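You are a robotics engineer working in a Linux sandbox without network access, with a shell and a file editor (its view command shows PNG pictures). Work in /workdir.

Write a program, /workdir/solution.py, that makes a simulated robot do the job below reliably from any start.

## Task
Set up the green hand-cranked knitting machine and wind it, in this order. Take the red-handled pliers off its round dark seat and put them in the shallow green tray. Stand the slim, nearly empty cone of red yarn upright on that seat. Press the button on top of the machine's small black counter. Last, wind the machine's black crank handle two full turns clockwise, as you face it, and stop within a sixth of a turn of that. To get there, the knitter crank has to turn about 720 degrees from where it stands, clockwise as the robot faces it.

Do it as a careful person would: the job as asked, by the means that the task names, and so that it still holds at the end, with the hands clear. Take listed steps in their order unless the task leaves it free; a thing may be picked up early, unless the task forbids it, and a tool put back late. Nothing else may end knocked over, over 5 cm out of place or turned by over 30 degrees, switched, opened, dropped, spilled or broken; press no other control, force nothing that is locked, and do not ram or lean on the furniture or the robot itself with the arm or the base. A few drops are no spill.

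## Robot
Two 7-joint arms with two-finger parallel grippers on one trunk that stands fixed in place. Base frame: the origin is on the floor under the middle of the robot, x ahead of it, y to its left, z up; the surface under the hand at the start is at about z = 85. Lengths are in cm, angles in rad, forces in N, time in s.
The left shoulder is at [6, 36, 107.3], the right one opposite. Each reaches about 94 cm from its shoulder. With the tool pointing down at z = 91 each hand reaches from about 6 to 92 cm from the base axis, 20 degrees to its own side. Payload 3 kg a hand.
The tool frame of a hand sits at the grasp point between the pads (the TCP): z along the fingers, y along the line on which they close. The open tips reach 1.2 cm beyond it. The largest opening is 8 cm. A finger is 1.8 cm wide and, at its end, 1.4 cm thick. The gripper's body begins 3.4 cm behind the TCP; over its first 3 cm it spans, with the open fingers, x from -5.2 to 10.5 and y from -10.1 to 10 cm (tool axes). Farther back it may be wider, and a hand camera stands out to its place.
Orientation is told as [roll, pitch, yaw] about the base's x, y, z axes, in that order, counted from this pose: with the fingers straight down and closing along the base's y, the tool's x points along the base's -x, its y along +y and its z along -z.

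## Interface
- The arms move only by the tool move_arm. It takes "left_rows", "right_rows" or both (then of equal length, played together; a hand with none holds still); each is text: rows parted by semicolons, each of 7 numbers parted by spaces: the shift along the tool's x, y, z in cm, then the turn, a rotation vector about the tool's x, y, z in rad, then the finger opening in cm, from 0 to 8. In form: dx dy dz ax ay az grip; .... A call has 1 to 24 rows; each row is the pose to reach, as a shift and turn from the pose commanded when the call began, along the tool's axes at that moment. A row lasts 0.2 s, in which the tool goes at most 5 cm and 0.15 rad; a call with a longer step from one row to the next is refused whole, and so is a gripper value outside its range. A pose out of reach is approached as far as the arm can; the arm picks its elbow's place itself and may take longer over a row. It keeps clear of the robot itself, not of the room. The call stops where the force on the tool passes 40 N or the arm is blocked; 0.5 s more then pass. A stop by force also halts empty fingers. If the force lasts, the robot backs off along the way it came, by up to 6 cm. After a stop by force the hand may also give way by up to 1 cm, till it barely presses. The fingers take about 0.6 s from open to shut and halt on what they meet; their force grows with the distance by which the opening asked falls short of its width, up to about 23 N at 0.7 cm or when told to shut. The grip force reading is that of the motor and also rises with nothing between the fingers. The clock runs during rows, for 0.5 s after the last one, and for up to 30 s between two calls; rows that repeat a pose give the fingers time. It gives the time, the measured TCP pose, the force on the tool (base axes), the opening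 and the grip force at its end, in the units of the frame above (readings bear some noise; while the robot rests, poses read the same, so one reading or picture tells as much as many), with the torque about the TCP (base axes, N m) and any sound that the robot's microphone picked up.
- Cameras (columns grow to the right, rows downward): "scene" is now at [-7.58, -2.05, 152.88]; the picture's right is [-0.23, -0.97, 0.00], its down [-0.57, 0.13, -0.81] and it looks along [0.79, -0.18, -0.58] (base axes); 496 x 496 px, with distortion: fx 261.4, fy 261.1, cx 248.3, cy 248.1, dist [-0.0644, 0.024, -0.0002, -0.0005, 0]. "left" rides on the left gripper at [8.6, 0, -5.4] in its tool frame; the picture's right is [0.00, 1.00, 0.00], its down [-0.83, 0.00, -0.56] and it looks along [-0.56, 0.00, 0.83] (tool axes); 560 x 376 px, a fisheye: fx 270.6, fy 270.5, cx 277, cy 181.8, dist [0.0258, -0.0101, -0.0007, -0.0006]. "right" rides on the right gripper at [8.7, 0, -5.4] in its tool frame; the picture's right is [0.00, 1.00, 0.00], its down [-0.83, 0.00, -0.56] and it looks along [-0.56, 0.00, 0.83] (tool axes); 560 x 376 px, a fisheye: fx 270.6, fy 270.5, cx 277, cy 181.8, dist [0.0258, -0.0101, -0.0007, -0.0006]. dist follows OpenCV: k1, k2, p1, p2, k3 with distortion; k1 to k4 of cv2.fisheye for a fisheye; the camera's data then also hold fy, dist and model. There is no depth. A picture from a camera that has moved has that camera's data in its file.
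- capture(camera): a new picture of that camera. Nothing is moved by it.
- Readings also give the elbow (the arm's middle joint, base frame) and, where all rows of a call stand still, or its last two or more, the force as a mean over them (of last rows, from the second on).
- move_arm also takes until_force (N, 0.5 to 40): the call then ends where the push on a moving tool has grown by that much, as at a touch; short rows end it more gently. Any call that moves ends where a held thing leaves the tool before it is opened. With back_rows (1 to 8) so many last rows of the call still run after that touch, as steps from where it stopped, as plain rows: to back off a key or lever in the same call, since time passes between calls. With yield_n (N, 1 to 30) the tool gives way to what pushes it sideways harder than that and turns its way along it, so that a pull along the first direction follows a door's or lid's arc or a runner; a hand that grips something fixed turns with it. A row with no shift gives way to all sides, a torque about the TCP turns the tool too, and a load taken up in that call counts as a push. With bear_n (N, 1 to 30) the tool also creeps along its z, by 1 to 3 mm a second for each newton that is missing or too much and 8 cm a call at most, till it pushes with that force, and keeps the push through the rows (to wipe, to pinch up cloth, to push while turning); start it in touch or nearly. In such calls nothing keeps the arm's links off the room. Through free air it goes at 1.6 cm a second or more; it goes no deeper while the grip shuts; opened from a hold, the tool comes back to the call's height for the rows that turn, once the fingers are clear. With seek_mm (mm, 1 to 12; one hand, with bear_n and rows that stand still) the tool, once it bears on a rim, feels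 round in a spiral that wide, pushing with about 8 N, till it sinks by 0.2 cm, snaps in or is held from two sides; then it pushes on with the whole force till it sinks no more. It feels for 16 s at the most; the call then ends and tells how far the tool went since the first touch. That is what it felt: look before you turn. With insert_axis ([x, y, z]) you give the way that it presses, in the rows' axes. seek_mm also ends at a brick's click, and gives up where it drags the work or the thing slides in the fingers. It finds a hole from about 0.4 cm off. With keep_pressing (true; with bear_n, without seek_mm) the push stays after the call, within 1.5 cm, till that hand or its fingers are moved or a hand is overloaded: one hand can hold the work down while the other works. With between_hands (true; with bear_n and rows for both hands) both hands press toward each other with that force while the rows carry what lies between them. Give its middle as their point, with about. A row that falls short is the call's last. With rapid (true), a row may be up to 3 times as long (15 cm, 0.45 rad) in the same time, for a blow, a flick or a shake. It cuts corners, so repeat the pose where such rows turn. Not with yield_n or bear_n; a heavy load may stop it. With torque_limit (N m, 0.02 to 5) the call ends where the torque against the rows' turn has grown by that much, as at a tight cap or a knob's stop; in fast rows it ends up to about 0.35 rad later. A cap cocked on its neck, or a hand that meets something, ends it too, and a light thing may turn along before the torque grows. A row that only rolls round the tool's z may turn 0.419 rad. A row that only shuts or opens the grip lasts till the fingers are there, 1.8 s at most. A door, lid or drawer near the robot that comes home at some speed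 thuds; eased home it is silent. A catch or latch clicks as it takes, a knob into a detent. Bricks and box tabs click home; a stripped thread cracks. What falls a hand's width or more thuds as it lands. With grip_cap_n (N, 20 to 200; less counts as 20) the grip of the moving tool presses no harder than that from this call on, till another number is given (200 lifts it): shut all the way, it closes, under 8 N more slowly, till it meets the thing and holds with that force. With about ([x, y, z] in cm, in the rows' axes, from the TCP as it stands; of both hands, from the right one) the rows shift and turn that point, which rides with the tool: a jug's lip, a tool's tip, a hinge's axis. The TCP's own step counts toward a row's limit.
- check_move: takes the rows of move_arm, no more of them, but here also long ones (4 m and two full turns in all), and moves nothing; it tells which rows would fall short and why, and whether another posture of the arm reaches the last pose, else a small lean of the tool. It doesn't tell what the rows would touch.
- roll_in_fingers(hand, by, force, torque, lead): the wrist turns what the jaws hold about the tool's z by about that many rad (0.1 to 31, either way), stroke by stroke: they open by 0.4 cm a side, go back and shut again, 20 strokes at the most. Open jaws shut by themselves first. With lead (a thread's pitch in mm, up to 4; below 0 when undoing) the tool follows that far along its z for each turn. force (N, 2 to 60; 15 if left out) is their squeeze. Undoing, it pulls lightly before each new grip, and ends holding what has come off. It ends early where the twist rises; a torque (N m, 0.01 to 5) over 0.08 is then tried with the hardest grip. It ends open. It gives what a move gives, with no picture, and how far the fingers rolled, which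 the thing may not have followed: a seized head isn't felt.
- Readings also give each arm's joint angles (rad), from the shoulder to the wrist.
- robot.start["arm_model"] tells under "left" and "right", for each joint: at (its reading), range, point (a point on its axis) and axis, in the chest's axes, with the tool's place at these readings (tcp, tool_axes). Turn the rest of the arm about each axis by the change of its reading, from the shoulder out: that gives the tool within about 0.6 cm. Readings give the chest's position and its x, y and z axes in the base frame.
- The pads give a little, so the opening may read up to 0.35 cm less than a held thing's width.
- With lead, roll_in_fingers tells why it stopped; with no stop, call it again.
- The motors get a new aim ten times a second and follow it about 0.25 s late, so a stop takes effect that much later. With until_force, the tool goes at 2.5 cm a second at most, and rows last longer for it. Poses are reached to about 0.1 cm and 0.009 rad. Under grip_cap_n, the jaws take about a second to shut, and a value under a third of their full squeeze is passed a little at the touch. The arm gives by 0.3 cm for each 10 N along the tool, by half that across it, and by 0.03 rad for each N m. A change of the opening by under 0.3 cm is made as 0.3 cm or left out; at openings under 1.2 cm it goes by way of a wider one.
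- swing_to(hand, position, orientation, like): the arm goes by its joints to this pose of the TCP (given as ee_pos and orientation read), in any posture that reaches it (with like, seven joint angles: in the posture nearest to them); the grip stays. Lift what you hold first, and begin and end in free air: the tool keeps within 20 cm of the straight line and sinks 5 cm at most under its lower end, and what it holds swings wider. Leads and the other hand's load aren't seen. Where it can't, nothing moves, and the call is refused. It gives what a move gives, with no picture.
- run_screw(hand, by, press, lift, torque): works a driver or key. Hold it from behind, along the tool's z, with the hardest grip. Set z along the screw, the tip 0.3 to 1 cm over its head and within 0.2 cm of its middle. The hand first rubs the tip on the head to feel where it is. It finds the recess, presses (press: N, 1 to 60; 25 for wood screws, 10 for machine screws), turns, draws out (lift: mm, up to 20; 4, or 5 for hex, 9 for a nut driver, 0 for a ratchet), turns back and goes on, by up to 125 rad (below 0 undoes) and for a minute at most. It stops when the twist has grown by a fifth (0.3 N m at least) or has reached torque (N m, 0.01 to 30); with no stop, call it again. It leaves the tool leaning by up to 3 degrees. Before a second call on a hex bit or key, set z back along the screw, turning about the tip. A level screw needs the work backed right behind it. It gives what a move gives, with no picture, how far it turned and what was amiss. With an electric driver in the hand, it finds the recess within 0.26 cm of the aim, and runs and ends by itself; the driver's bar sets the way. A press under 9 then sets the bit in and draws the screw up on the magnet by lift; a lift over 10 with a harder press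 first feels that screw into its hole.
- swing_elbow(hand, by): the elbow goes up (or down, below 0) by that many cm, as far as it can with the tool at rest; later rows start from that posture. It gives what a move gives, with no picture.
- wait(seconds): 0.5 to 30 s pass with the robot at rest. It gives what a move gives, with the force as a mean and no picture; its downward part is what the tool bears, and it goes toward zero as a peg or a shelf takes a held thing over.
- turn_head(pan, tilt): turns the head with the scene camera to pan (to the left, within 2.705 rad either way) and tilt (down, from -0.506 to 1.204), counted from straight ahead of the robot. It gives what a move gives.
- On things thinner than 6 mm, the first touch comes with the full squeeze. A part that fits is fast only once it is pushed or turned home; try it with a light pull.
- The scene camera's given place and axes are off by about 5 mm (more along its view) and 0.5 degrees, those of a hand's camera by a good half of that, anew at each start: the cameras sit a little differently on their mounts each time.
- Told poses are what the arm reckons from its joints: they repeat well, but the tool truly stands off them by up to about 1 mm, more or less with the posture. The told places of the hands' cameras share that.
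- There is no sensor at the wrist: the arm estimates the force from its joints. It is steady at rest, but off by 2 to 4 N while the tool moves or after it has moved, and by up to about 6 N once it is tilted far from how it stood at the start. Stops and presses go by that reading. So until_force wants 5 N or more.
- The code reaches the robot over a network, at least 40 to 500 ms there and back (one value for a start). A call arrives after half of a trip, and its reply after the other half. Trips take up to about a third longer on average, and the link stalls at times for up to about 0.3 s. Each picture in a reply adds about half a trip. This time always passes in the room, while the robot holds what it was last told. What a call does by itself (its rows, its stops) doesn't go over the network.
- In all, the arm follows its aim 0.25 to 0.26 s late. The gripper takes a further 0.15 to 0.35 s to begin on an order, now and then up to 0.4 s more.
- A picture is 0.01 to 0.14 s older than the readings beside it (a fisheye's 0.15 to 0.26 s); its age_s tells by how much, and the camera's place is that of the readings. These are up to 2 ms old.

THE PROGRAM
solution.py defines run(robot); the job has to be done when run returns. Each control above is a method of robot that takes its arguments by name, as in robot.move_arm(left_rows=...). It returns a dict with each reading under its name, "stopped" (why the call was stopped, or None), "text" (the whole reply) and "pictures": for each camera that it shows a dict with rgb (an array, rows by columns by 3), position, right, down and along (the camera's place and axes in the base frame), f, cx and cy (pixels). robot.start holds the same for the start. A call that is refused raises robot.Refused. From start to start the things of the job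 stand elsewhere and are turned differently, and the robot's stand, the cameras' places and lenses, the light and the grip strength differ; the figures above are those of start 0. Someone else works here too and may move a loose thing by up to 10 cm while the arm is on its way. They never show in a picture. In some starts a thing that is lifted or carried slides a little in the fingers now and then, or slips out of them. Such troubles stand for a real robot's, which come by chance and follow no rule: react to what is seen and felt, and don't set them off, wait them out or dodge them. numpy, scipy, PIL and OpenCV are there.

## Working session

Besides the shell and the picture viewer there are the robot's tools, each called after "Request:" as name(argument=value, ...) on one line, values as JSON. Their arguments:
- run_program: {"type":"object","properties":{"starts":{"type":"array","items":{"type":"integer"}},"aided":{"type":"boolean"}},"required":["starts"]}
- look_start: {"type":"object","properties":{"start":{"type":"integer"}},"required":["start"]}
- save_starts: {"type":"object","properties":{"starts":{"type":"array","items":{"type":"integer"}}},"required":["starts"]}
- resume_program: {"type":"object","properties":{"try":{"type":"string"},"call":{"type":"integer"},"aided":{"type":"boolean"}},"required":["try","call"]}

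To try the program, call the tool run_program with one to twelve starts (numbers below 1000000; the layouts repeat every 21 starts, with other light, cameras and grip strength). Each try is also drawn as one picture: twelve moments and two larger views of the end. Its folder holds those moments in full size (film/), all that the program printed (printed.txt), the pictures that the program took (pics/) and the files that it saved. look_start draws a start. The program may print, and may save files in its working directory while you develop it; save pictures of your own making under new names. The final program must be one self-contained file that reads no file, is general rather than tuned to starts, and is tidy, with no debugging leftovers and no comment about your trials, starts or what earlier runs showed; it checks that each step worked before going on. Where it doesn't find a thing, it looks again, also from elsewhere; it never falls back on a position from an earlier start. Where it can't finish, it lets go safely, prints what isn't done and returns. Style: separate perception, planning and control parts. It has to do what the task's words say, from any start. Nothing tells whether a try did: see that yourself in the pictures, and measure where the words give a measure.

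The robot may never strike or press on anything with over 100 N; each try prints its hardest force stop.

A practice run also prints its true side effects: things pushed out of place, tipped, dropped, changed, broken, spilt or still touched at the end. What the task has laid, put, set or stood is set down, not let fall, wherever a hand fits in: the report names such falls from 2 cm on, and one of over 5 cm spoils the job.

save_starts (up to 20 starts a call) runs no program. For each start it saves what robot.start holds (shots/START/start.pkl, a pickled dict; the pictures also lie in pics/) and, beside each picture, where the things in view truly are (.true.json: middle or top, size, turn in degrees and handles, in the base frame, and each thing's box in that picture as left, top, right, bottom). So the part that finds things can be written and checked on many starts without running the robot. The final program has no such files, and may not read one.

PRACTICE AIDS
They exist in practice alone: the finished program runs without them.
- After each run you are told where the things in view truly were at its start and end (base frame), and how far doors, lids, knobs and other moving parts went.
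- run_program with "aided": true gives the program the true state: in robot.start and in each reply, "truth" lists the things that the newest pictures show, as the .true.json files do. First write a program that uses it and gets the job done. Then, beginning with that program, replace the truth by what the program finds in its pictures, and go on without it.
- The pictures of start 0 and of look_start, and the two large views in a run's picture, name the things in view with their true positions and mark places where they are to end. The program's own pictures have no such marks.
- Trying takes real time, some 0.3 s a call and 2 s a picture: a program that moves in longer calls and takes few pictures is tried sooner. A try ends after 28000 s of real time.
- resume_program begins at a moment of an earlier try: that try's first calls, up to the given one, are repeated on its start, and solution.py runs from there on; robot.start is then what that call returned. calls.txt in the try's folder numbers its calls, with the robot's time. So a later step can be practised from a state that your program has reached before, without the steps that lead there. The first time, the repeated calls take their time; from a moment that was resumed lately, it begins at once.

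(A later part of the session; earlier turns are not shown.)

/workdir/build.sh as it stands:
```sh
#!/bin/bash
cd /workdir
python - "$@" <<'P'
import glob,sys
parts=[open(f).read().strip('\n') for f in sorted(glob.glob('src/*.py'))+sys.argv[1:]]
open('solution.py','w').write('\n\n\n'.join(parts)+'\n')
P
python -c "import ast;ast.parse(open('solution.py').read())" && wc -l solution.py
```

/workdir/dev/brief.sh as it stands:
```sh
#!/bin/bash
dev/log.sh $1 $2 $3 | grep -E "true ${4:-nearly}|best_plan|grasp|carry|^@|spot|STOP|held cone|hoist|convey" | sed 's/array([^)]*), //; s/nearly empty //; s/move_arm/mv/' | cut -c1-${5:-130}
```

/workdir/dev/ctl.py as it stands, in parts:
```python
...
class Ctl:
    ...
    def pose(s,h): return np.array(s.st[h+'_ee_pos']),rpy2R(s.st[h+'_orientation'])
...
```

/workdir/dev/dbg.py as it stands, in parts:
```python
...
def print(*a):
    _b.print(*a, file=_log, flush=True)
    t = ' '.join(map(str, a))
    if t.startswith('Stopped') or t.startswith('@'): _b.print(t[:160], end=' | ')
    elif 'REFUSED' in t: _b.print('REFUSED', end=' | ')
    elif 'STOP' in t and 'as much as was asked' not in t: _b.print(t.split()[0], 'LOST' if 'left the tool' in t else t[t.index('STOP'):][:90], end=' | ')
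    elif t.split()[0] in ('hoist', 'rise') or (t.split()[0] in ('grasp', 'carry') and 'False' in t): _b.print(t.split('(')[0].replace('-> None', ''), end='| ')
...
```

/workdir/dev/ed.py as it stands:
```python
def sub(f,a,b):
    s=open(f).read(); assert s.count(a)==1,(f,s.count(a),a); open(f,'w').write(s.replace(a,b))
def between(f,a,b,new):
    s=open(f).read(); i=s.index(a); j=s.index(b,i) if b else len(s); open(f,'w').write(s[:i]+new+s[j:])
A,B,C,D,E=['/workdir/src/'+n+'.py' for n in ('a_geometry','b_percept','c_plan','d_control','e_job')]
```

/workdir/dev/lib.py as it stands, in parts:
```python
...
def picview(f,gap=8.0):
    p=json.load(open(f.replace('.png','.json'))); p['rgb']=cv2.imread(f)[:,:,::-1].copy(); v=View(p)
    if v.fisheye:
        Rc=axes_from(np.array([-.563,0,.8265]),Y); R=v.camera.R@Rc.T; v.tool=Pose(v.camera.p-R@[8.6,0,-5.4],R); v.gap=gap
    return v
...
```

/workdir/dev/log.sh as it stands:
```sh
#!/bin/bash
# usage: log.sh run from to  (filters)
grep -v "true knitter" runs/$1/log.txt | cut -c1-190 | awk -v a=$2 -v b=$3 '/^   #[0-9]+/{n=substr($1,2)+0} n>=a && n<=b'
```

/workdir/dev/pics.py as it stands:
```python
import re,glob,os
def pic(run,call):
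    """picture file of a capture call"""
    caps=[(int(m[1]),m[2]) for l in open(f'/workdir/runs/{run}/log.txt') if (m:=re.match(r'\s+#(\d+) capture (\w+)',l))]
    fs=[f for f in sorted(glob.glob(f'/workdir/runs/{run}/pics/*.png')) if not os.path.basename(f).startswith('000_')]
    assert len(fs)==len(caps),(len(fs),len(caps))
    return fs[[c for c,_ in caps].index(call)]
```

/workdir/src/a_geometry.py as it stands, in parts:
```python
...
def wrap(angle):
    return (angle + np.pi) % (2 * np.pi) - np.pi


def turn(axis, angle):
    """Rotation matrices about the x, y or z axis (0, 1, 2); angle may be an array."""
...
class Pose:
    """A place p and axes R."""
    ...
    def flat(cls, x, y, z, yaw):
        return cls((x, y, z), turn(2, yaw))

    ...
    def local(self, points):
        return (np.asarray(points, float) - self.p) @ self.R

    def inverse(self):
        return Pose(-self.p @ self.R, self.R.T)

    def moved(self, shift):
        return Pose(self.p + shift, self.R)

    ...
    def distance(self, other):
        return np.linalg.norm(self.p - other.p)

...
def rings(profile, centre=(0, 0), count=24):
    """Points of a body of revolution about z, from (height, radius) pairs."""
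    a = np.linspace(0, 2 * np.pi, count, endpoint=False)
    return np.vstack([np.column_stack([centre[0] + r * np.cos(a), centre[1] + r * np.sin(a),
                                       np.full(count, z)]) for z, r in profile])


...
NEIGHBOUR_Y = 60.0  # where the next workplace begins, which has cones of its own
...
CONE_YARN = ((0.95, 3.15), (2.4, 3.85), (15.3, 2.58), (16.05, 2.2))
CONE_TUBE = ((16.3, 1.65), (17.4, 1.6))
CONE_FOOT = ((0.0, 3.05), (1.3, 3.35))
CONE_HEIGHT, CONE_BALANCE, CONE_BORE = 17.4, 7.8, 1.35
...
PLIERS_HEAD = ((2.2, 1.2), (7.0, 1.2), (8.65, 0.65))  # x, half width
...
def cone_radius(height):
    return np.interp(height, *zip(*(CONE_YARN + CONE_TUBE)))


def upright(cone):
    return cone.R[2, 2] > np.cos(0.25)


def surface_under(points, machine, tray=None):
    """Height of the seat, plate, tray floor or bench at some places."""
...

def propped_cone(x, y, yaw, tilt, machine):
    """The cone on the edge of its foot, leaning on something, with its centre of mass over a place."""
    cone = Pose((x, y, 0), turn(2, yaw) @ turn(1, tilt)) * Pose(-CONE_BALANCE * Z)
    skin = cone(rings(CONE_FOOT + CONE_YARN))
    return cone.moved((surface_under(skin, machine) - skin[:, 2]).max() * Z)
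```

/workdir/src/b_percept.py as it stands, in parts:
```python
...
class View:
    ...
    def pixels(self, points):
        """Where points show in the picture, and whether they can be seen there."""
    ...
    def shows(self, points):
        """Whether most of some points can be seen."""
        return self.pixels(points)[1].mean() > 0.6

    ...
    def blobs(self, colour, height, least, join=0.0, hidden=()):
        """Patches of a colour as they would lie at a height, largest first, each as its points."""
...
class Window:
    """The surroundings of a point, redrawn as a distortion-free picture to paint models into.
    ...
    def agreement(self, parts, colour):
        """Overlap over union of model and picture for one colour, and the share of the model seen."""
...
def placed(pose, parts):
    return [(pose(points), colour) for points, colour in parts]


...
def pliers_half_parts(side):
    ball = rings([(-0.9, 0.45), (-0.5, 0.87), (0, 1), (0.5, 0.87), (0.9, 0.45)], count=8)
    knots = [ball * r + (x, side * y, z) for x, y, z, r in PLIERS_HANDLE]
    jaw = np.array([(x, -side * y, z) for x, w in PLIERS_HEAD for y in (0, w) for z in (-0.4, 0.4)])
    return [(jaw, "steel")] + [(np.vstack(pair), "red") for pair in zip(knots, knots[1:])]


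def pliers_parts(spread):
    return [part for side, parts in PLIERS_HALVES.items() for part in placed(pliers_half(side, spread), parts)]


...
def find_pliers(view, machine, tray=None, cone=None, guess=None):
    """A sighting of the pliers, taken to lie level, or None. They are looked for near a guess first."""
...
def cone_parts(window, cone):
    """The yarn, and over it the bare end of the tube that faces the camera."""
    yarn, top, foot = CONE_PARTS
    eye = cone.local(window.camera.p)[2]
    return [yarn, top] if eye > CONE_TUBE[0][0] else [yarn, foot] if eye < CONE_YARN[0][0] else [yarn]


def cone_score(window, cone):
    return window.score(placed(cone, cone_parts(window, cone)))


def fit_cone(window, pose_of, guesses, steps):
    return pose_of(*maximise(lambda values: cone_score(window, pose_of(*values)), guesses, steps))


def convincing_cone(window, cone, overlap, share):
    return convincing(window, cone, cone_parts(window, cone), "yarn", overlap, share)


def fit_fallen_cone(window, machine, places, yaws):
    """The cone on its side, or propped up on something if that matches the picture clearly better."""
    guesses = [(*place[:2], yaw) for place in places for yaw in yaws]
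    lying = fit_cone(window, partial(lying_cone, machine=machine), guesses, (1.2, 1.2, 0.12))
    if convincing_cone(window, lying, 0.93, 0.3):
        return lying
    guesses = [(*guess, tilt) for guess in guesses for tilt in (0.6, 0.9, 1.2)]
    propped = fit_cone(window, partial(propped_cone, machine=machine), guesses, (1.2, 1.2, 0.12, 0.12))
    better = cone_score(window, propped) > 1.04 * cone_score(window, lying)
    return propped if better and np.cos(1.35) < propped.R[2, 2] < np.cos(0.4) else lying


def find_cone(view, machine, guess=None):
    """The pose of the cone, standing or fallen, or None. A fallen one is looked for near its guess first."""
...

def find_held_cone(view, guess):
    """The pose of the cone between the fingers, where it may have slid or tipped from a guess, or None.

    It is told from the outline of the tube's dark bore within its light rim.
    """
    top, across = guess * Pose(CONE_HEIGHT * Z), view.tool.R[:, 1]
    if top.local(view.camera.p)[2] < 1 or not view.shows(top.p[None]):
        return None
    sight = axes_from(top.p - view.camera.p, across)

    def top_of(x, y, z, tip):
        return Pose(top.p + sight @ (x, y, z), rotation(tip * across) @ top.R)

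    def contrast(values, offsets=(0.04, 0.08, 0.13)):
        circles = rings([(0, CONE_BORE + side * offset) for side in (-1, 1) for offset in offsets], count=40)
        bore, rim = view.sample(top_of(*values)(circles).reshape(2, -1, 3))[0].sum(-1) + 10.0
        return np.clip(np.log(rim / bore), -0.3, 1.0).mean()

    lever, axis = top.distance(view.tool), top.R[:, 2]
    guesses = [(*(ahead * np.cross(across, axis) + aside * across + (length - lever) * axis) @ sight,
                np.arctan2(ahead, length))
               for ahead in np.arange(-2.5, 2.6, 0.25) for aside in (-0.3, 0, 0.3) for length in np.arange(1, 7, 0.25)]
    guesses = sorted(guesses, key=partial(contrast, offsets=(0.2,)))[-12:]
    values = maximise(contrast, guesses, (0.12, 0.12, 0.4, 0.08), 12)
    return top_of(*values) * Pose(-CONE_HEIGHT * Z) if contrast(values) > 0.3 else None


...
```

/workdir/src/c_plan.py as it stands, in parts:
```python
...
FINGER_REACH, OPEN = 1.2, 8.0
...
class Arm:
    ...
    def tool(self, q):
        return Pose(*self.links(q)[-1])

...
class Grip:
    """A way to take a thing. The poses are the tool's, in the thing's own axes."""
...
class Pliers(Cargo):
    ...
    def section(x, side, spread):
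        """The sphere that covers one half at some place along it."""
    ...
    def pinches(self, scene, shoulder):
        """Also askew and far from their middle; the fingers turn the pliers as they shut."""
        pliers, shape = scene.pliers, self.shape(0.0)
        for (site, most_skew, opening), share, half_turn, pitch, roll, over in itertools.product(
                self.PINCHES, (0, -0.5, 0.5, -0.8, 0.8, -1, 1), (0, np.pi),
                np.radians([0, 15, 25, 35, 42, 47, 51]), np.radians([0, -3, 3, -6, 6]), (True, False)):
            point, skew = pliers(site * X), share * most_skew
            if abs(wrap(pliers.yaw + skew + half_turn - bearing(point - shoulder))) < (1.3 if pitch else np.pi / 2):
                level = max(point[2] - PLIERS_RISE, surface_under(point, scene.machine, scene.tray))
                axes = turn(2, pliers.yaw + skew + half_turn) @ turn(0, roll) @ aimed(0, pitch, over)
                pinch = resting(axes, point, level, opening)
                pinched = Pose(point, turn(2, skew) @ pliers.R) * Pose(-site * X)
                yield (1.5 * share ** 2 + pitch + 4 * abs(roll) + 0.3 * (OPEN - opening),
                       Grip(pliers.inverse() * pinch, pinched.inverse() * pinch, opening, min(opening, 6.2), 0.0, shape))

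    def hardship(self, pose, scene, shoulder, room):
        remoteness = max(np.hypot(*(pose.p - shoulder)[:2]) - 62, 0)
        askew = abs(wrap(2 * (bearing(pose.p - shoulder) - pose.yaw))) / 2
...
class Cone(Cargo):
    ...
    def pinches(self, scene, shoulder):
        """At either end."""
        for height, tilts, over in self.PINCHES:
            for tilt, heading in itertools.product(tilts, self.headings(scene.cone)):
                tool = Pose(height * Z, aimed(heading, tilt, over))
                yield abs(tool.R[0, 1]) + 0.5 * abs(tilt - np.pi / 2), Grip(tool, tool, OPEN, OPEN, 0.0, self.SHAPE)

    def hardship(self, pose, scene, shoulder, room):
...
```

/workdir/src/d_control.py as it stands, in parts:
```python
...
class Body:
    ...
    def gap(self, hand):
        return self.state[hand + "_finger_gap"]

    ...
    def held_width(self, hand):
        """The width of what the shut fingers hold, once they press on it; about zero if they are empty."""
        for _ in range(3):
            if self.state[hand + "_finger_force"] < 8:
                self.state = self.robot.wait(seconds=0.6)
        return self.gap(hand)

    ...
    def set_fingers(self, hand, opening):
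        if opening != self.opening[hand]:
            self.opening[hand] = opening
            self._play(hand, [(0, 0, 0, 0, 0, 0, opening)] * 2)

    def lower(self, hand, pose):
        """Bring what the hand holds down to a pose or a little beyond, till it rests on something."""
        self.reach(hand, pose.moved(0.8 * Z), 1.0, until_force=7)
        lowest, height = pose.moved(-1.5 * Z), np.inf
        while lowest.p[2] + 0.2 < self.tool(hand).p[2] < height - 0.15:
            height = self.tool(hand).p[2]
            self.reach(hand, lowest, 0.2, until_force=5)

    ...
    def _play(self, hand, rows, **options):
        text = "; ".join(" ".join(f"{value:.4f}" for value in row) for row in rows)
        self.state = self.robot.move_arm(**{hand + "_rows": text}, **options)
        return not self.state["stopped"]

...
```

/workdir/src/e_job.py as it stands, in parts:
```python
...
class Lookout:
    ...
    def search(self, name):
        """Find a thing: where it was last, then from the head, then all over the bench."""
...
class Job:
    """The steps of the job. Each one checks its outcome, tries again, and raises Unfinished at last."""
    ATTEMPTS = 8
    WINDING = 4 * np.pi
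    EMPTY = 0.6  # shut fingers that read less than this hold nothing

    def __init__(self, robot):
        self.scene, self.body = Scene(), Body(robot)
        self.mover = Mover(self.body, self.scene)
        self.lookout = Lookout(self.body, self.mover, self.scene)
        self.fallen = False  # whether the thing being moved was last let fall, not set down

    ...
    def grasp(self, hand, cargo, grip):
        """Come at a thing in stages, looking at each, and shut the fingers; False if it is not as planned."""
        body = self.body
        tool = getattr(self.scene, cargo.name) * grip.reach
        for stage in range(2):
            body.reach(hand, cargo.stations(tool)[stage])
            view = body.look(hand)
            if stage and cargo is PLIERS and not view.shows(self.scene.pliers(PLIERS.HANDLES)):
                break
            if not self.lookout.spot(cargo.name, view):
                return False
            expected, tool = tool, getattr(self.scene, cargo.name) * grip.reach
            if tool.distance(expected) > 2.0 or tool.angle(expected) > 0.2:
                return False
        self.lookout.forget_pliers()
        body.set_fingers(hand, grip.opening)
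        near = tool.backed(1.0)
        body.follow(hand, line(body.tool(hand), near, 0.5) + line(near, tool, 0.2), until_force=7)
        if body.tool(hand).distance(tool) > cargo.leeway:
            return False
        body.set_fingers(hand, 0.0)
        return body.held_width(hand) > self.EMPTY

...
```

View /tmp/b.png

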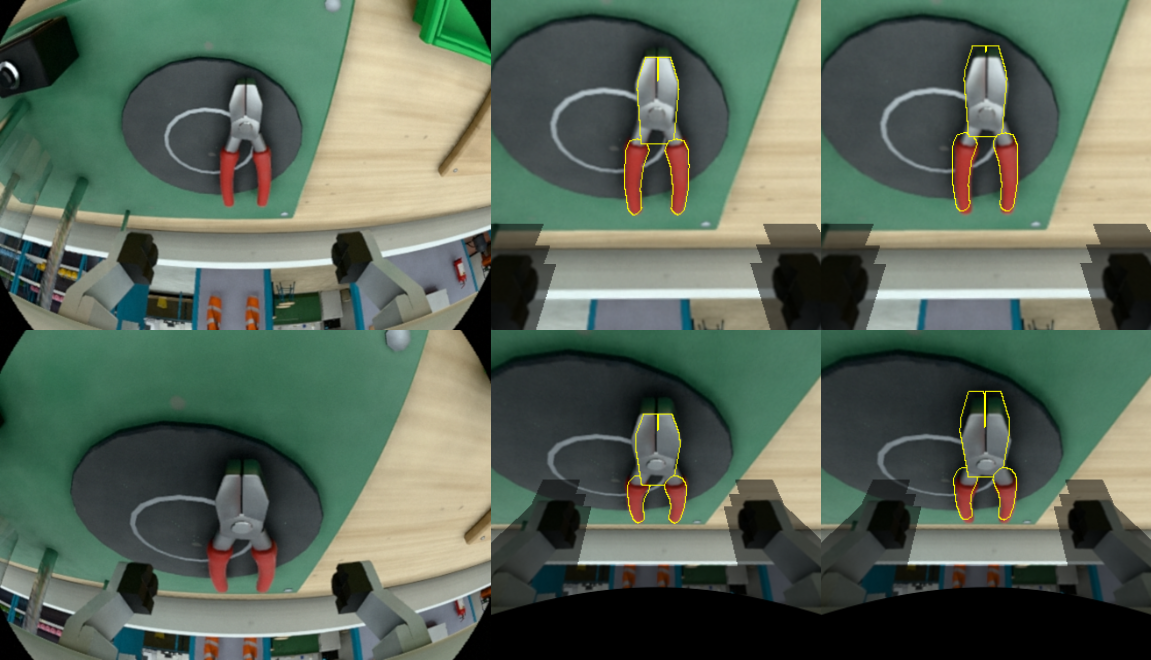

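```bash
cd /workdir && cat > dev/cases.py <<'P'
exec(open('/workdir/dev/lib.py').read()); exec(open('/workdir/dev/pics.py').read())
def cases(kind,pats):
    name={'cone':'nearly empty cone','pliers':'pliers'}[kind]
    for f in sorted(sum([glob.glob(f'/workdir/runs/{p}*/log.txt') for p in pats],[])):
        run=f.split('/')[-2]; true=mach=tray=None; gap={'l':8.,'r':8.}
        for l in open(f):
            if m:=re.match(r'\s+#(\d+) capture (\w+)',l): call=int(m[1]); cam=m[2]
            if m:=re.match(r'\s+#\d+ \w+ ([lr]) .*gap=([\d.]+)',l): gap[m[1]]=float(m[2])
            if m:=re.search(r"refine_machine.*True, '\[(.*?)\]",l): mach=Pose(np.array(m[1].split(),float))
            if m:=re.match(r'spot tray True \[(.*?)\] rpy \[(.*?)\]',l): tray=Pose.flat(*map(float,m[1].split()),np.radians(float(m[2].split()[2])))
            if m:=re.match(r'\s+true '+name+r' (\[.*\]) (\S+) (\S+)',l): true=(np.array(eval(m[1])),float(m[2]),float(m[3]))
            if l.startswith('spot '+kind) and true and mach: yield run,call,cam,picview(pic(run,call),gap.get(cam[0],8)),mach,tray,true,l
P
cat > dev/tp.py <<'P'
exec(open('/workdir/dev/cases.py').read())
out=[]
for run,call,cam,v,m,tray,(c,yaw,tilt),l in cases('pliers',sys.argv[1:]):
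    if cam=='scene' or min(tilt,180-tilt)>2 or 'None' in l: continue
    t=Pose.flat(*c,np.radians(yaw)); mm=re.match(r'spot pliers \w+ \[(.*?)\] rpy \[(.*?)\]',l); g=Pose.flat(*map(float,mm[1].split()),np.radians(float(mm[2].split()[2])))
    f=find_pliers(v,m,tray,None,g)
    if f is None: print(run,call,None); continue
    e=t.local(f.pose.p); e[1]=abs(e[1])-.75; out.append((*e,np.degrees(wrap(2*(f.pose.yaw-t.yaw))/2),f.window.agreement(placed(f.pose,pliers_parts(f.spread)),'red')[0]))
    if np.abs(e[:2]).max()>.6: print(run,call,np.array(out[-1]))
o=np.array(out); print(len(o),'mean',o.mean(0),'sd',o.std(0),'minov',o[:,4].min())
P
cat > dev/tc.py <<'P'
exec(open('/workdir/dev/cases.py').read())
out=[]; prev=None; last=None; t0=time.time()
for run,call,cam,v,m,tray,(c,yaw,tilt),l in cases('cone',sys.argv[1:]):
    if run!=last: prev=None; last=run
    f=find_cone(v,m,prev); prev=f or prev
    if f is None: print(run[:3]+run[9:],call,cam[0],'None',tilt,end=' | '); continue
    w=Window(v,f(8*Z),13); e=f(8.7*Z)-c; out.append((np.linalg.norm(e),np.degrees(np.arccos(min(f.R[2,2],1)))-tilt,w.agreement(placed(f,cone_parts(w,f)),'yarn')[0],tilt))
    if out[-1][0]>1.1 or abs(out[-1][1])>4: print(run[:3]+run[9:],call,cam[0],np.array(out[-1]),end=' | ')
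o=np.array(out); print('\n',len(o),'median',np.median(np.abs(o),0),'standing overlap',np.percentile(o[o[:,3]<1,2],[0,10,50]),f'{time.time()-t0:.0f}s')
P
echo before; (python dev/tc.py 015 016 > /tmp/tc0.txt 2>&1 &); python dev/tp.py 014 015 016; sleep 25; cat /tmp/tc0.txt
```

```text
before
016_start45 45 [-1.24 -0.14 -0.    0.46  0.75]
016_start61 26 [-0.69 -0.18 -0.    0.18  0.79]
016_start61 39 [-0.69 -0.27  0.    0.    0.75]
72 mean [-0.05 -0.07 -0.    0.19  0.86] sd [0.31 0.29 0.   0.38 0.08] minov 0.6880273660205245
01548 68 r [ 1.11  0.71  0.81 95.  ] | 01548 70 r None 95.0 | 01548 77 r None 95.0 | 01548 84 r None 95.0 | 01548 89 r [ 1.12  0.71  0.83 95.  ] | 01548 91 r None 95.0 | 01548 98 r None 95.0 | 01548 105 r None 95.0 | 01548 112 r None 95.0 | 01548 119 r None 95.0 | 01551 63 l None 0.0 | 01551 105 l None 0.0 | 01551 141 l None 104.0 | 01555 49 l None 95.0 | 01645 94 l None 13.0 | 01645 97 l [  0.58 -13.     0.71  13.  ] | 01645 101 l [ 2.17 45.44  0.7  13.  ] | 01645 103 l [ 2.85 52.75  0.79 13.  ] | 01645 108 l [ 3.34 62.2   0.72 13.  ] | 01645 110 l None 13.0 | 01645 114 l None 13.0 | 01645 118 l None 13.0 | 01645 122 l [  1.34 -13.     0.77  13.  ] | 01645 126 l None 13.0 | 01645 128 l [ 2.81 48.45  0.79 13.  ] | 01645 133 l None 13.0 | 01645 135 l None 13.0 | 01645 137 l None 13.0 | 01645 140 l [  1.52 -13.     0.77  13.  ] | 01645 145 l None 13.0 | 01645 147 l [ 2.73 46.09  0.72 13.  ] | 01645 153 l None 13.0 | 01645 155 l None 13.0 | 01645 157 l None 13.0 | 01645 160 l [  1.13 -13.     0.78  13.  ] | 01645 164 l None 13.0 | 01645 166 l [ 2.87 38.57  0.73 13.  ] | 01645 171 l None 13.0 | 01645 173 l None 13.0 | 01645 175 l None 13.0 | 01645 178 l [  0.85 -13.     0.77  13.  ] | 01648 60 l None 0.0 | 01648 94 l None 95.0 | 01648 141 l None 95.0 | 01658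 67 l None 95.0 | 01658 124 r None 95.0 | 01658 128 r None 95.0 | 01658 130 r None 95.0 | 01658 184 l None 7.0 | 01658 191 r [ 0.4  -7.    0.85  7.  ] | 01658 196 r [ 0.35 -7.    0.77  7.  ] | 01658 198 r [ 0.53 -7.    0.81  7.  ] | 01661 141 l None 95.0 | 
 122 median [0.49 0.28 0.95 5.  ] standing overlap [0.9  0.94 0.95] 17s
```

```bash
cd /workdir && python - <<'P'
exec(open('dev/ed.py').read())
sub(B,'''    jaw = np.array([(x, -side * y, z) for x, w in PLIERS_HEAD for y in (0, w) for z in (-0.4, 0.4)])
    return [(jaw, "steel")]''','''    jaw_top = np.array([(x, -side * y, 0.4) for x, w in PLIERS_HEAD for y in (0, w)])
    return [(jaw_top, "steel")]''')
between(B,'def fit_fallen_cone(','def find_held_cone(','''def fit_resting_cone(window, machine, places):
    """The cone as it stands, lies or leans near some places; the plainer poses go first where the match is close."""
    def tipped(x, y, ahead, aside):
        return propped_cone(x, y, np.arctan2(aside, ahead), min(np.hypot(ahead, aside), 1.35), machine)

    places, yaws = [place[:2] for place in places], np.arange(0, 6.28, 0.3)
    found = []
    for handicap, pose_of, guesses, steps in (
            (1.04, partial(standing_cone, machine=machine), places, (1.2, 1.2)),
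            (1.03, partial(lying_cone, machine=machine), [(*p, yaw) for p in places for yaw in yaws], (1.2, 1.2, 0.12)),
            (1.01, tipped, [(*p, 0, 0) for p in places], (1.0, 1.0, 0.1, 0.1)),
            (1.0, tipped, [(*p, tilt * np.cos(yaw), tilt * np.sin(yaw))
                           for p in places for yaw in yaws for tilt in (0.7, 1.1)], (1.2, 1.2, 0.12, 0.12))):
        cone = fit_cone(window, pose_of, guesses, steps)
        if convincing_cone(window, cone, 0.93, 0.3):
            return cone
        found.append((handicap * cone_score(window, cone), cone))
    return max(found, key=lambda option: option[0])[1]


def find_cone(view, machine, guess=None):
    """The pose of the cone, standing or fallen, or None. It is looked for near a guess first."""
    if guess is not None and view.shows(guess(rings(CONE_YARN))):
        middle = guess(CONE_BALANCE * Z)
        window = Window(view, middle, 14)
        cone = fit_resting_cone(window, machine, [middle])
        if cone.distance(guess) < 3 and convincing_cone(window, cone, 0.86, 0.3):
            return cone
    for patch in view.blobs("yarn", machine.p[2] + 5, 30)[:4]:
        ray = np.median(patch, axis=0) - view.camera.p
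        spots = [view.camera.p + ray * (z - view.camera.p[2]) / ray[2] for z in machine.p[2] + np.array([4, 6, 9, 12])]
        if machine.local(spots[2])[1] > NEIGHBOUR_Y:
            continue
        window = Window(view, spots[2], 17)
        cone = fit_resting_cone(window, machine, spots)
        if convincing_cone(window, cone, 0.75, 0.45):
            return cone
    return None


''')
P
(python dev/tc.py 014 015 016 > /tmp/tc0.txt 2>&1 &); python dev/tp.py 014 015 016; sleep 100; cat /tmp/tc0.txt
```

```text
016_start61 39 [-0.64 -0.28  0.    0.18  0.74]
72 mean [-0.02 -0.07 -0.    0.24  0.86] sd [0.25 0.29 0.   0.33 0.08] minov 0.6821548821548822
01451 51 l None 0.0 | 01451 92 l None 95.0 | 01455 49 l None 95.0 | 01548 70 r None 95.0 | 01548 77 r None 95.0 | 01548 84 r None 95.0 | 01548 91 r None 95.0 | 01548 98 r None 95.0 | 01548 105 r None 95.0 | 01548 112 r None 95.0 | 01548 119 r None 95.0 | 01551 63 l None 0.0 | 01551 105 l None 0.0 | 01551 141 l None 104.0 | 01555 49 l None 95.0 | 01645 94 l None 13.0 | 01645 114 l None 13.0 | 01645 135 l None 13.0 | 01645 137 l None 13.0 | 01645 157 l None 13.0 | 01645 171 l None 13.0 | 01645 175 l None 13.0 | 01648 60 l None 0.0 | 01648 94 l None 95.0 | 01648 141 l None 95.0 | 01658 67 l None 95.0 | 01658 124 r None 95.0 | 01658 128 r None 95.0 | 01658 130 r [  6.27 -59.94   0.9   95.  ] | 01658 184 l None 7.0 | 01661 141 l None 95.0 | 
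 192 median [ 0.49  0.53  0.95 13.  ] standing overlap [0.93 0.94 0.95] 27s
```

```bash
cd /workdir && python - <<'P'
exec(open('dev/cases.py').read())
ims=[]
for run,call,cam,v,m,tray,(c,yaw,tilt),l in cases('cone',['016_start58','016_start45']):
    if (run[-2:],call) in (('58',128),('58',130),('45',114),('45',137)):
        im=v.rgb[:,:,::-1].copy(); f=find_cone(v,m)
        if f:
            for u in v.pixels(f(rings(CONE_YARN+CONE_TUBE)))[0]: cv2.circle(im,tuple(int(a) for a in u),1,(0,255,255),-1)
        cv2.putText(im,f'{run} {call}',(10,20),0,.6,(255,255,255),2); ims.append(im)
cv2.imwrite('/tmp/b.png',np.vstack([np.hstack(ims[:2]),np.hstack(ims[2:])]))
P
```

```text
(no output)
```

View /tmp/b.png

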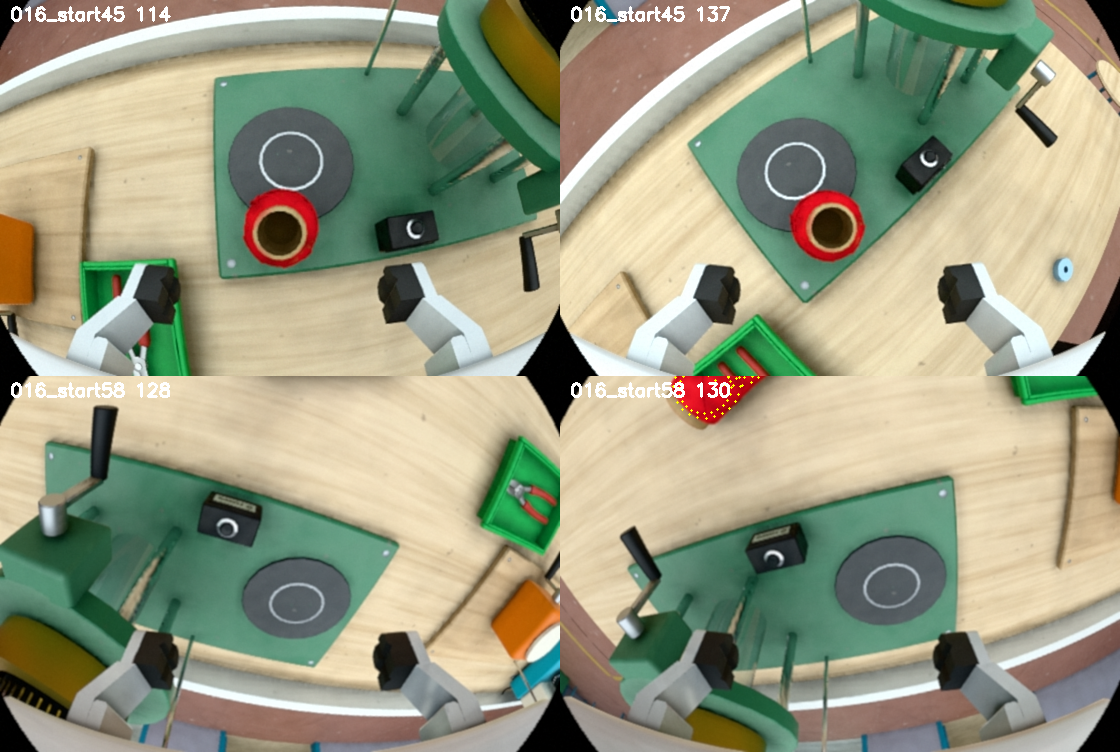

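```bash
cd /workdir && python - <<'P'
exec(open('dev/ed.py').read())
sub(A,"return cone.R[2, 2] > np.cos(0.25)","return cone.R[2, 2] > np.cos(0.45)")
sub(B,"        if convincing_cone(window, cone, 0.75, 0.45):","        if convincing_cone(window, cone, 0.75, 0.5 if upright(cone) else 0.75):")
sub(B,"if cone.distance(guess) < 3 and convincing_cone(window, cone, 0.86, 0.3):","if cone.distance(guess) < 3 and convincing_cone(window, cone, 0.82, 0.3):")
sub(C,'''                pinched = Pose(point, turn(2, skew) @ pliers.R) * Pose(-site * X)
                yield (1.5 * share ** 2 + pitch + 4 * abs(roll) + 0.3 * (OPEN - opening),
                       Grip(pliers.inverse() * pinch, pinched.inverse() * pinch, opening, min(opening, 6.2), 0.0, shape))
''','''                pinched = Pose(point, turn(2, skew) @ pliers.R) * Pose(-site * X)
                _, y, _, radius = self.section(site, 1, 0.0)
                yield (1.5 * share ** 2 + pitch + 4 * abs(roll) + 0.3 * (OPEN - opening),
                       Grip(pliers.inverse() * pinch, pinched.inverse() * pinch,
                            opening, min(opening, 6.2), 2 * (abs(y) + radius), shape))
''')
sub(C,'''                yield abs(tool.R[0, 1]) + 0.5 * abs(tilt - np.pi / 2), Grip(tool, tool, OPEN, OPEN, 0.0, self.SHAPE)
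''','''                yield (abs(tool.R[0, 1]) + 0.5 * abs(tilt - np.pi / 2),
                       Grip(tool, tool, OPEN, OPEN, 2 * cone_radius(height), self.SHAPE))
''')
sub(D,'''    def lower(self, hand, pose):''','''    def close_on(self, hand, width):
        """Shut the fingers on a thing of about this width, slowly, so that it can settle between them."""
        openings = [*np.arange(self.opening[hand], max(width - 0.4, 1.2), -0.35)[1:], 0, 0]
        self.opening[hand] = 0.0
        self._play(hand, [(0, 0, 0, 0, 0, 0, opening) for opening in openings])

    def lower(self, hand, pose):''')
sub(E,'''        body.set_fingers(hand, 0.0)
        return body.held_width(hand) > self.EMPTY''','''        body.close_on(hand, grip.width)
        return body.held_width(hand) > self.EMPTY''')
sub(E,"    ATTEMPTS = 8\n","    ATTEMPTS = 12\n")
P
python dev/tc.py 016; ./build.sh dev/dbg.py dev/drop_cone.py
```

```text
01645 94 l None 13.0 | 01645 114 l None 13.0 | 01645 137 l None 13.0 | 01645 157 l None 13.0 | 01645 171 l None 13.0 | 01645 175 l None 13.0 | 01648 60 l None 0.0 | 01648 94 l None 95.0 | 01648 141 l None 95.0 | 01658 67 l None 95.0 | 01658 124 r None 95.0 | 01658 128 r None 95.0 | 01658 130 r None 95.0 | 01658 135 l None 95.0 | 01658 184 l None 7.0 | 01661 141 l None 95.0 | 
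 76 median [ 0.45  0.31  0.95 13.  ] standing overlap [0.93 0.94 0.95] 10s
2103 solution.py
```

Request:
run_program(starts=[45,66,59], aided=true)

```text
start 45: the program ran to its end; ended at 202 s after 117 calls; force stops 0; side effects: cone end tipped; picture: runs/017_start45/film.png
truly, at the start (base frame, cm): pliers middle [96.8, 25.1, 87.9], turned 90.0 degrees; passed sample tray top [73.0, 48.8, 85.4], turned -179.0 degrees; nearly empty cone middle [63.8, 3.4, 93.7], turned 28.0 degrees; knitter supply seat top [96.0, 25.0, 87.1], turned -90.0 degrees; knitter zero button middle [84.0, 11.5, 91.6], slid to -0.0 (shut 0.0, open 0.4); knitter crank middle [77.8, -2.0, 99.0], turned to 0.0 degrees (shut 0.0, open 360.0); passed sample tray middle [73.0, 48.8, 86.7], turned -179.0 degrees; wax ring middle [54.0, 3.5, 85.8], turned 90.0 degrees
truly, at the end (base frame, cm): pliers middle [73.2, 49.6, 86.2], turned -178.0 degrees; passed sample tray top [73.0, 48.8, 85.4], turned -179.0 degrees; nearly empty cone middle [87.9, 47.5, 88.0], turned -17.0 degrees; knitter supply seat top [96.0, 25.0, 87.1], turned -90.0 degrees; knitter zero button middle [84.0, 11.5, 91.6], slid to -0.0 (shut 0.0, open 0.4); knitter crank middle [77.8, -2.0, 99.0], turned to 0.0 degrees (shut 0.0, open 360.0)
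truly, parts that move: knitter zero button slides from 0 (shut) to 4 (open) mm: -0 at the start, -0 to -0 on the way, -0 at the end; knitter crank turns from 0 (shut) to 360 (open) degrees: 0 at the start, 0 to 0 on the way, 0 at the end; guides drawer slides from 0 (shut) to 360 (open) mm: 0 at the start, 0 to 0 on the way, 0 at the end; knitter cam ring turns from 0 (shut) to 360 (open) degrees: 0 at the start, 0 to 0 on the way, 0 at the end; hand winder crank turns from 0 (shut) to 360 (open) degrees: 0 at the start, 0 to 0 on the way, 0 at the end; hand winder platter turns from 0 (shut) to 360 (open) degrees: 0 at the start, 0 to 0 on the way, 0 at the end
#22 LOST | grasp left pliers  -> False | rise left 4  | @drop 0 n90 at [-7. 22.  3.] tilt 95 err [0.  0.2 0.2] | @FAIL  the cone could not be put in place |

start 66: the program ran to its end; ended at 246 s after 148 calls; force stops 0; side effects: none; picture: runs/017_start66/film.png
truly, at the start (base frame, cm): pliers middle [96.8, 25.1, 87.9], turned 90.0 degrees; passed sample tray top [73.0, 48.8, 85.4], turned -179.0 degrees; nearly empty cone middle [63.8, 3.4, 93.7], turned 28.0 degrees; knitter supply seat top [96.0, 25.0, 87.1], turned -90.0 degrees; knitter zero button middle [84.0, 11.5, 91.6], slid to -0.0 (shut 0.0, open 0.4); knitter crank middle [77.8, -2.0, 99.0], turned to 0.0 degrees (shut 0.0, open 360.0); wax ring middle [54.0, 3.5, 85.8], turned 90.0 degrees
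truly, at the end (base frame, cm): pliers middle [72.7, 50.1, 86.2], turned 154.0 degrees; passed sample tray top [73.0, 48.8, 85.4], turned -179.0 degrees; nearly empty cone middle [95.7, 25.2, 95.8], turned 99.0 degrees; knitter supply seat top [96.0, 25.0, 87.1], turned -90.0 degrees; knitter zero button middle [84.0, 11.5, 91.6], slid to -0.0 (shut 0.0, open 0.4); knitter crank middle [77.8, -2.0, 99.0], turned to 0.0 degrees (shut 0.0, open 360.0)
truly, parts that move: knitter zero button slides from 0 (shut) to 4 (open) mm: -0 at the start, -0 to -0 on the way, -0 at the end; knitter crank turns from 0 (shut) to 360 (open) degrees: 0 at the start, 0 to 0 on the way, 0 at the end; knitter cam ring turns from 0 (shut) to 360 (open) degrees: 0 at the start, 0 to 0 on the way, 0 at the end; guides drawer slides from 0 (shut) to 360 (open) mm: 0 at the start, 0 to 0 on the way, 0 at the end; hand winder crank turns from 0 (shut) to 360 (open) degrees: 0 at the start, 0 to 0 on the way, 0 at the end; hand winder platter turns from 0 (shut) to 360 (open) degrees: 0 at the start, 0 to 0 on the way, 0 at the end
rise left 4  | @drop 0 n80 at [-10.   4.  11.] tilt 8 err [-0.3 -0.2 -0.1] | @ok up83 [ 0.5  0.2 10.8] t0 | rise left 4  | @drop 1 n116 at [-11.   5.  10.] tilt 0 err [-0.2 -0.2  0. ] | @ok up83 [-0.1 -0.2 10.8] t0 | grasp left cone  -> False |

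start 59: the program ran to its end; ended at 287 s after 171 calls; force stops 0; side effects: none; picture: runs/017_start59/film.png
truly, at the start (base frame, cm): pliers middle [77.6, 4.3, 87.9], turned 166.0 degrees; passed sample tray top [41.5, 39.1, 85.4], turned -109.0 degrees; nearly empty cone middle [43.6, -14.1, 93.7], turned 81.0 degrees; knitter supply seat top [76.0, 5.0, 87.1], turned -90.0 degrees; knitter zero button middle [64.0, -8.5, 91.6], slid to -0.0 (shut 0.0, open 0.4); knitter crank middle [57.8, -22.0, 99.0], turned to 0.0 degrees (shut 0.0, open 360.0); knitter cam ring middle [77.0, -22.1, 110.3], turned to 0.0 degrees (shut 0.0, open 360.0)
truly, at the end (base frame, cm): pliers middle [41.2, 37.9, 86.2], turned -81.0 degrees; passed sample tray top [41.5, 39.1, 85.4], turned -109.0 degrees; nearly empty cone middle [76.8, 5.0, 95.8], turned -149.0 degrees; knitter supply seat top [76.0, 5.0, 87.1], turned -90.0 degrees; knitter zero button middle [64.0, -8.5, 91.6], slid to -0.0 (shut 0.0, open 0.4); knitter crank middle [57.8, -22.0, 99.0], turned to 0.0 degrees (shut 0.0, open 360.0); hand winder platter middle [63.0, 55.5, 98.7], turned to 0.0 degrees (shut 0.0, open 360.0); hand winder crank middle [51.7, 55.5, 90.2], turned to 0.0 degrees (shut 0.0, open 360.0); passed sample tray middle [41.5, 39.1, 86.7], turned -109.0 degrees
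truly, parts that move: knitter zero button slides from 0 (shut) to 4 (open) mm: -0 at the start, -0 to -0 on the way, -0 at the end; knitter crank turns from 0 (shut) to 360 (open) degrees: 0 at the start, 0 to 0 on the way, 0 at the end; knitter cam ring turns from 0 (shut) to 360 (open) degrees: 0 at the start, 0 to 0 on the way, 0 at the end; hand winder platter turns from 0 (shut) to 360 (open) degrees: 0 at the start, 0 to 0 on the way, 0 at the end; hand winder crank turns from 0 (shut) to 360 (open) degrees: 0 at the start, 0 to 0 on the way, 0 at the end; guides drawer slides from 0 (shut) to 360 (open) mm: 0 at the start, 0 to 0 on the way, 0 at the end
rise left 4  | @drop 0 n51 at [-20.  -0.   4.] tilt 102 err [ 0.3 -0.6  0.1] | @ok ly83 [-0.5 -0.4 10.8] t0 | rise left 4  | @drop 1 n105 at [-10.  -5.  11.] tilt 10 err [-0.1  0.   0. ] | @ok up83 [-0.3 -0.2 10.8] t0 | rise right 4  | @drop 2 n138 at [1. 4. 5.] tilt 95 err [-0.1  0.1  0.2] | @ok ly83 [ 0.2  0.2 10.8] t0 |
```

```bash
cd /workdir && dev/log.sh 017_start45 18 42 | grep -v swing_to | cut -c1-150 | sed 's/stopped in row/row/'; dev/brief.sh 017_start45 88 94;  echo; dev/brief.sh 017_start66 15 50 pliers; dev/log.sh 017_start66 138 146 | grep -v swing_to | cut -c1-220
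```

```text
   #18 capture left
spot pliers True [95.68 25.19 87.9 ] rpy [ 0.  0. 90.] spread 0.01
   #19 move_arm l n=4 t=35.5 p=[94.26, 32.4, 91.88] o=[-0.004, 0.815, 2.332] F=[0.3, -1.0, -0.2] gap=8.0/0.0
   #20 capture left
spot pliers True [95.63 25.16 87.9 ] rpy [ 0.  0. 90.] spread 0.02
   #21 move_arm l n=11 t=38.6 p=[95.21, 31.49, 88.79] o=[0.005, 0.82, 2.338] F=[1.1, -1.1, 0.3] gap=8.0/0.0
   #22 move_arm l n=19 t=42.7 p=[95.18, 31.5, 88.66] o=[0.005, 0.819, 2.339] F=[0.0, -1.1, -0.1] gap=2.58/0.1 STOP row 15 (left hand): the 
   #23 wait l n=1 t=44.0 p=[95.19, 31.51, 88.69] o=[0.005, 0.819, 2.339] F=[-0.4, -1.3, -0.1] gap=2.58/0.4
   #24 wait l n=1 t=45.2 p=[95.19, 31.51, 88.68] o=[0.005, 0.819, 2.339] F=[-0.4, -1.2, 0.0] gap=2.58/0.3
   #25 wait l n=1 t=46.4 p=[95.19, 31.51, 88.68] o=[0.005, 0.819, 2.339] F=[-0.4, -1.2, -0.1] gap=2.58/0.2
grasp left pliers  -> True (0.1s)
   #26 move_arm l n=8 t=48.6 p=[88.17, 31.86, 88.68] o=[0.005, 0.821, 2.339] F=[1.2, -2.3, 1.4] gap=0.0/18.0
   #27 move_arm l n=6 t=50.4 p=[85.17, 35.0, 98.79] o=[0.005, 0.819, 2.339] F=[1.4, -1.7, -0.1] gap=0.0/17.8
   #28 move_arm l n=2 t=52.0 p=[85.17, 35.01, 98.79] o=[0.005, 0.819, 2.339] F=[0.9, -1.8, 0.1] gap=7.94/0.0
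let_go left pliers  -> None (0.0s)
   #29 capture left
      true pliers [101.3, 23.2, 87.9] 125.0 2
spot pliers True [100.82  22.65  87.9 ] rpy [  0.   0. 125.] spread 0.02
best_plan  1 -> None (0.8s)
best_plan  1 -> ('left', array([-0.26,  0.95,  0.46,  1.26, -0.61,  0.22, -2.93]), ['grip [6.41 0.   0.73] op 8.0 w 2.4', 'list']) (2.9s)
   #32 move_arm l n=1 t=64.8 p=[92.6, 28.43, 98.74] o=[0.002, 0.826, 2.946] F=[0.7, -1.1, 1.6] gap=7.94/0.1
   #33 capture left
spot pliers True [100.46  22.64  87.9 ] rpy [  0.   0. 125.] spread 0.02
   #34 move_arm l n=4 t=66.5 p=[95.07, 27.78, 92.08] o=[-0.007, 0.817, 2.943] F=[0.1, -0.9, 0.8] gap=7.94/0.1
   #35 capture left
      true pliers [96.0, 18.4, 87.9] 101.0 3
spot pliers True [94.67 18.03 87.9 ] rpy [  0.   0. 102.] spread 0.02
grasp left pliers  -> False (0.4s)
   #36 move_arm l n=6 t=68.8 p=[90.8, 28.69, 102.05] o=[-0.009, 0.817, 2.944] F=[0.6, -0.7, 0.6] gap=7.94/0.0
let_go left pliers  -> None (0.0s)
   #37 capture left
spot pliers True [94.88 18.03 87.9 ] rpy [  0.   0. 101.] spread 0.01
best_plan  2 -> None (0.8s)
best_plan  2 -> ('left', array([ 0.06,  0.91, -0.05,  1.05,  0.83,  0.83,  1.81]), ['grip [6.37 0.   0.75] op 8.0 w 2.4', 'list']) (2.0s)
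   #40 move_arm l n=1 t=80.7 p=[90.93, 27.33, 99.02] o=[-0.002, 0.74, 2.246] F=[0.6, -0.1, -0.2] gap=7.94/0.0
   #41 capture left
spot pliers True [95.02 18.23 87.9 ] rpy [  0.   0. 102.] spread 0.02
   #42 move_arm l n=4 t=82.5 p=[92.69, 25.46, 92.12] o=[0.003, 0.731, 2.246] F=[0.3, -1.5, 0.1] gap=7.94/0.1
spot cone True mid [87.91 47.66 88.24] tilt 96 to 91 
@drop 0 n90 at [-7. 22.  3.] tilt 95 err [0.  0.2 0.2]
best_plan  0 -> None (0.0s)
best_plan  0 -> None (1.2s)
best_plan  0 -> None (0.1s)
spot cone True mid [87.62 47.21 88.24] tilt 96 to 90 
best_plan  1 -> None (0.0s)
best_plan  1 -> None (1.4s)
best_plan  1 -> None (0.1s)

spot tray True [72.67 48.5  85.  ] rpy [   0.    0. -179.] 
spot pliers True [96.06 25.3  87.9 ] rpy [ 0.  0. 90.] spread 0.01
best_plan  0 -> None (0.7s)
best_plan  0 -> ('left', ['grip [6.41 0.02 0.99] op 8.0 w 2.4', 'list']) (3.0s)
spot pliers True [96.16 25.05 87.9 ] rpy [ 0.  0. 90.] spread 0.02
spot pliers True [96.04 25.15 87.9 ] rpy [ 0.  0. 90.] spread 0.02
grasp left pliers  -> True (0.1s)
      true pliers [94.0, 26.6, 87.9] 129.0 1
spot pliers True [93.7  25.97 87.9 ] rpy [  0.   0. 129.] spread 0.01
best_plan  1 -> None (0.9s)
best_plan  1 -> ('left', ['grip [4.9  0.   0.75] op 8.0 w 2.4', 'list']) (2.1s)
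spot pliers True [93.64 25.96 87.9 ] rpy [  0.   0. 129.] spread 0.01
spot pliers True [93.56 26.12 87.9 ] rpy [  0.   0. 128.] spread 0.03
grasp left pliers  -> True (0.1s)
      true pliers [85.9, 26.2, 87.7] 110.0 9
spot pliers True [85.38 25.74 87.3 ] rpy [  0.   0. 110.] spread 0.02
best_plan  2 -> ('left', ['grip [0.27 0.05 1.  ] op 8.0 w 4.9']) (0.5s)
spot pliers True [84.95 25.96 87.3 ] rpy [  0.   0. 110.] spread 0.02
spot pliers True [85.05 26.01 87.3 ] rpy [  0.   0. 110.] spread 0.04
grasp left pliers  -> True (0.1s)
   #138 move_arm l n=1 t=233.3 p=[88.64, 32.42, 110.62] o=[0.004, 1.456, 2.365] F=[0.4, -1.3, -1.3] gap=8.0/0.1
   #139 capture left
spot cone True mid [95.7  25.58 95.8 ] tilt 0 to 0 
   #140 move_arm l n=5 t=235.2 p=[91.07, 30.22, 101.83] o=[-0.007, 1.452, 2.351] F=[-1.4, 0.5, 0.1] gap=8.0/0.1
   #141 capture left
spot cone True mid [95.65 25.49 95.9 ] tilt 2 to -68 
grasp left cone  -> False (0.1s)
   #142 move_arm l n=9 t=238.2 p=[84.06, 37.2, 112.86] o=[-0.003, 1.45, 2.354] F=[-0.4, -1.4, 0.5] gap=8.0/0.0
let_go left cone  -> None (0.0s)
   #143 capture left
spot cone True mid [95.67 25.52 95.8 ] tilt 0 to 0 
   #145 capture left
spot cone True mid [95.6  25.52 95.8 ] tilt 0 to 0 
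search cone -> None (0.1s)
```

```bash
cd /workdir && python - <<'P'
exec(open('dev/ed.py').read())
between(A,'def propped_cone(',None,'''def propped_cone(x, y, yaw, tilt, machine):
    """The cone on the edge of its foot, tilted toward a bearing, with its centre of mass over a place."""
    cone = Pose((x, y, 0), turn(2, yaw) @ turn(1, tilt)) * Pose(-CONE_BALANCE * Z)
    if upright(cone):
        cone = cone * Pose(R=turn(2, -yaw))
    skin = cone(rings(CONE_FOOT + CONE_YARN))
    return cone.moved((surface_under(skin, machine) - skin[:, 2]).max() * Z)
''')
between(D,'        openings = [*np.arange(self.opening[hand]','    def lower(','''        openings = np.arange(self.opening[hand], width - 0.4, -0.35)
        self._play(hand, [(0, 0, 0, 0, 0, 0, opening) for opening in openings])
        self.set_fingers(hand, 0.0)

''')
sub(C,"self.PINCHES, (0, -0.5, 0.5, -0.8, 0.8, -1, 1), (0, np.pi),","self.PINCHES, (0, -0.5, 0.5, -0.65, 0.65, -0.8, 0.8, -1, 1), (0, np.pi),")
P
cat dev/pl4.py; sed -i 's/\.drag()/.drag(PLIERS)/' dev/pl4.py; python dev/pl4.py 3
```

```text
exec(open('dev/lib.py').read())
for s in map(int,sys.argv[1:]):
    sc,P=setup(s); o=f'{s}:'
    for k in range(4):
        t0=time.time(); tr=[(r[0],h,r) for h in HANDS if (r:=P[h].transfer(PLIERS))]
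        tr=min(tr,key=lambda x:x[0]) if tr else None
        if tr and (k or np.hypot(*tr[2][2].hold.p[:2])<1.5): o+=f' PICK {tr[1][0]} {tr[0]:.1f} x{tr[2][2].hold.p[0]:.1f} {desc(sc.pliers*tr[2][2].reach)}'; break
        dr=[(r[0],h,r) for h in HANDS if (r:=P[h].drag())]
        if not dr: o+=' NONE'; break
        c,h,(_,q,g,sl)=min(dr,key=lambda x:x[0]); new=sc.pliers*g.reach*sl[-1]*g.hold.inverse()
        o+=f' drag {h[0]} {c:.1f} x{g.reach.p[0]:.1f} op{g.opening} {desc(sc.pliers*g.reach)} by {(new.p-sc.pliers.p)[:2].round(0)} turn {np.degrees(wrap(new.yaw-sc.pliers.yaw)):.0f} ({time.time()-t0:.0f}s);'
        new.p[2]=surface_under(new(X),sc.machine)+.8; sc.pliers=new
    print(o,flush=True)
3: drag l 5.4 x6.3 op8.0 tilt 47 hd -44 side -3 by [-3.  2.] turn 44 (5s); PICK l 6.9 x0.6 tilt 36 hd -46 side -0
```

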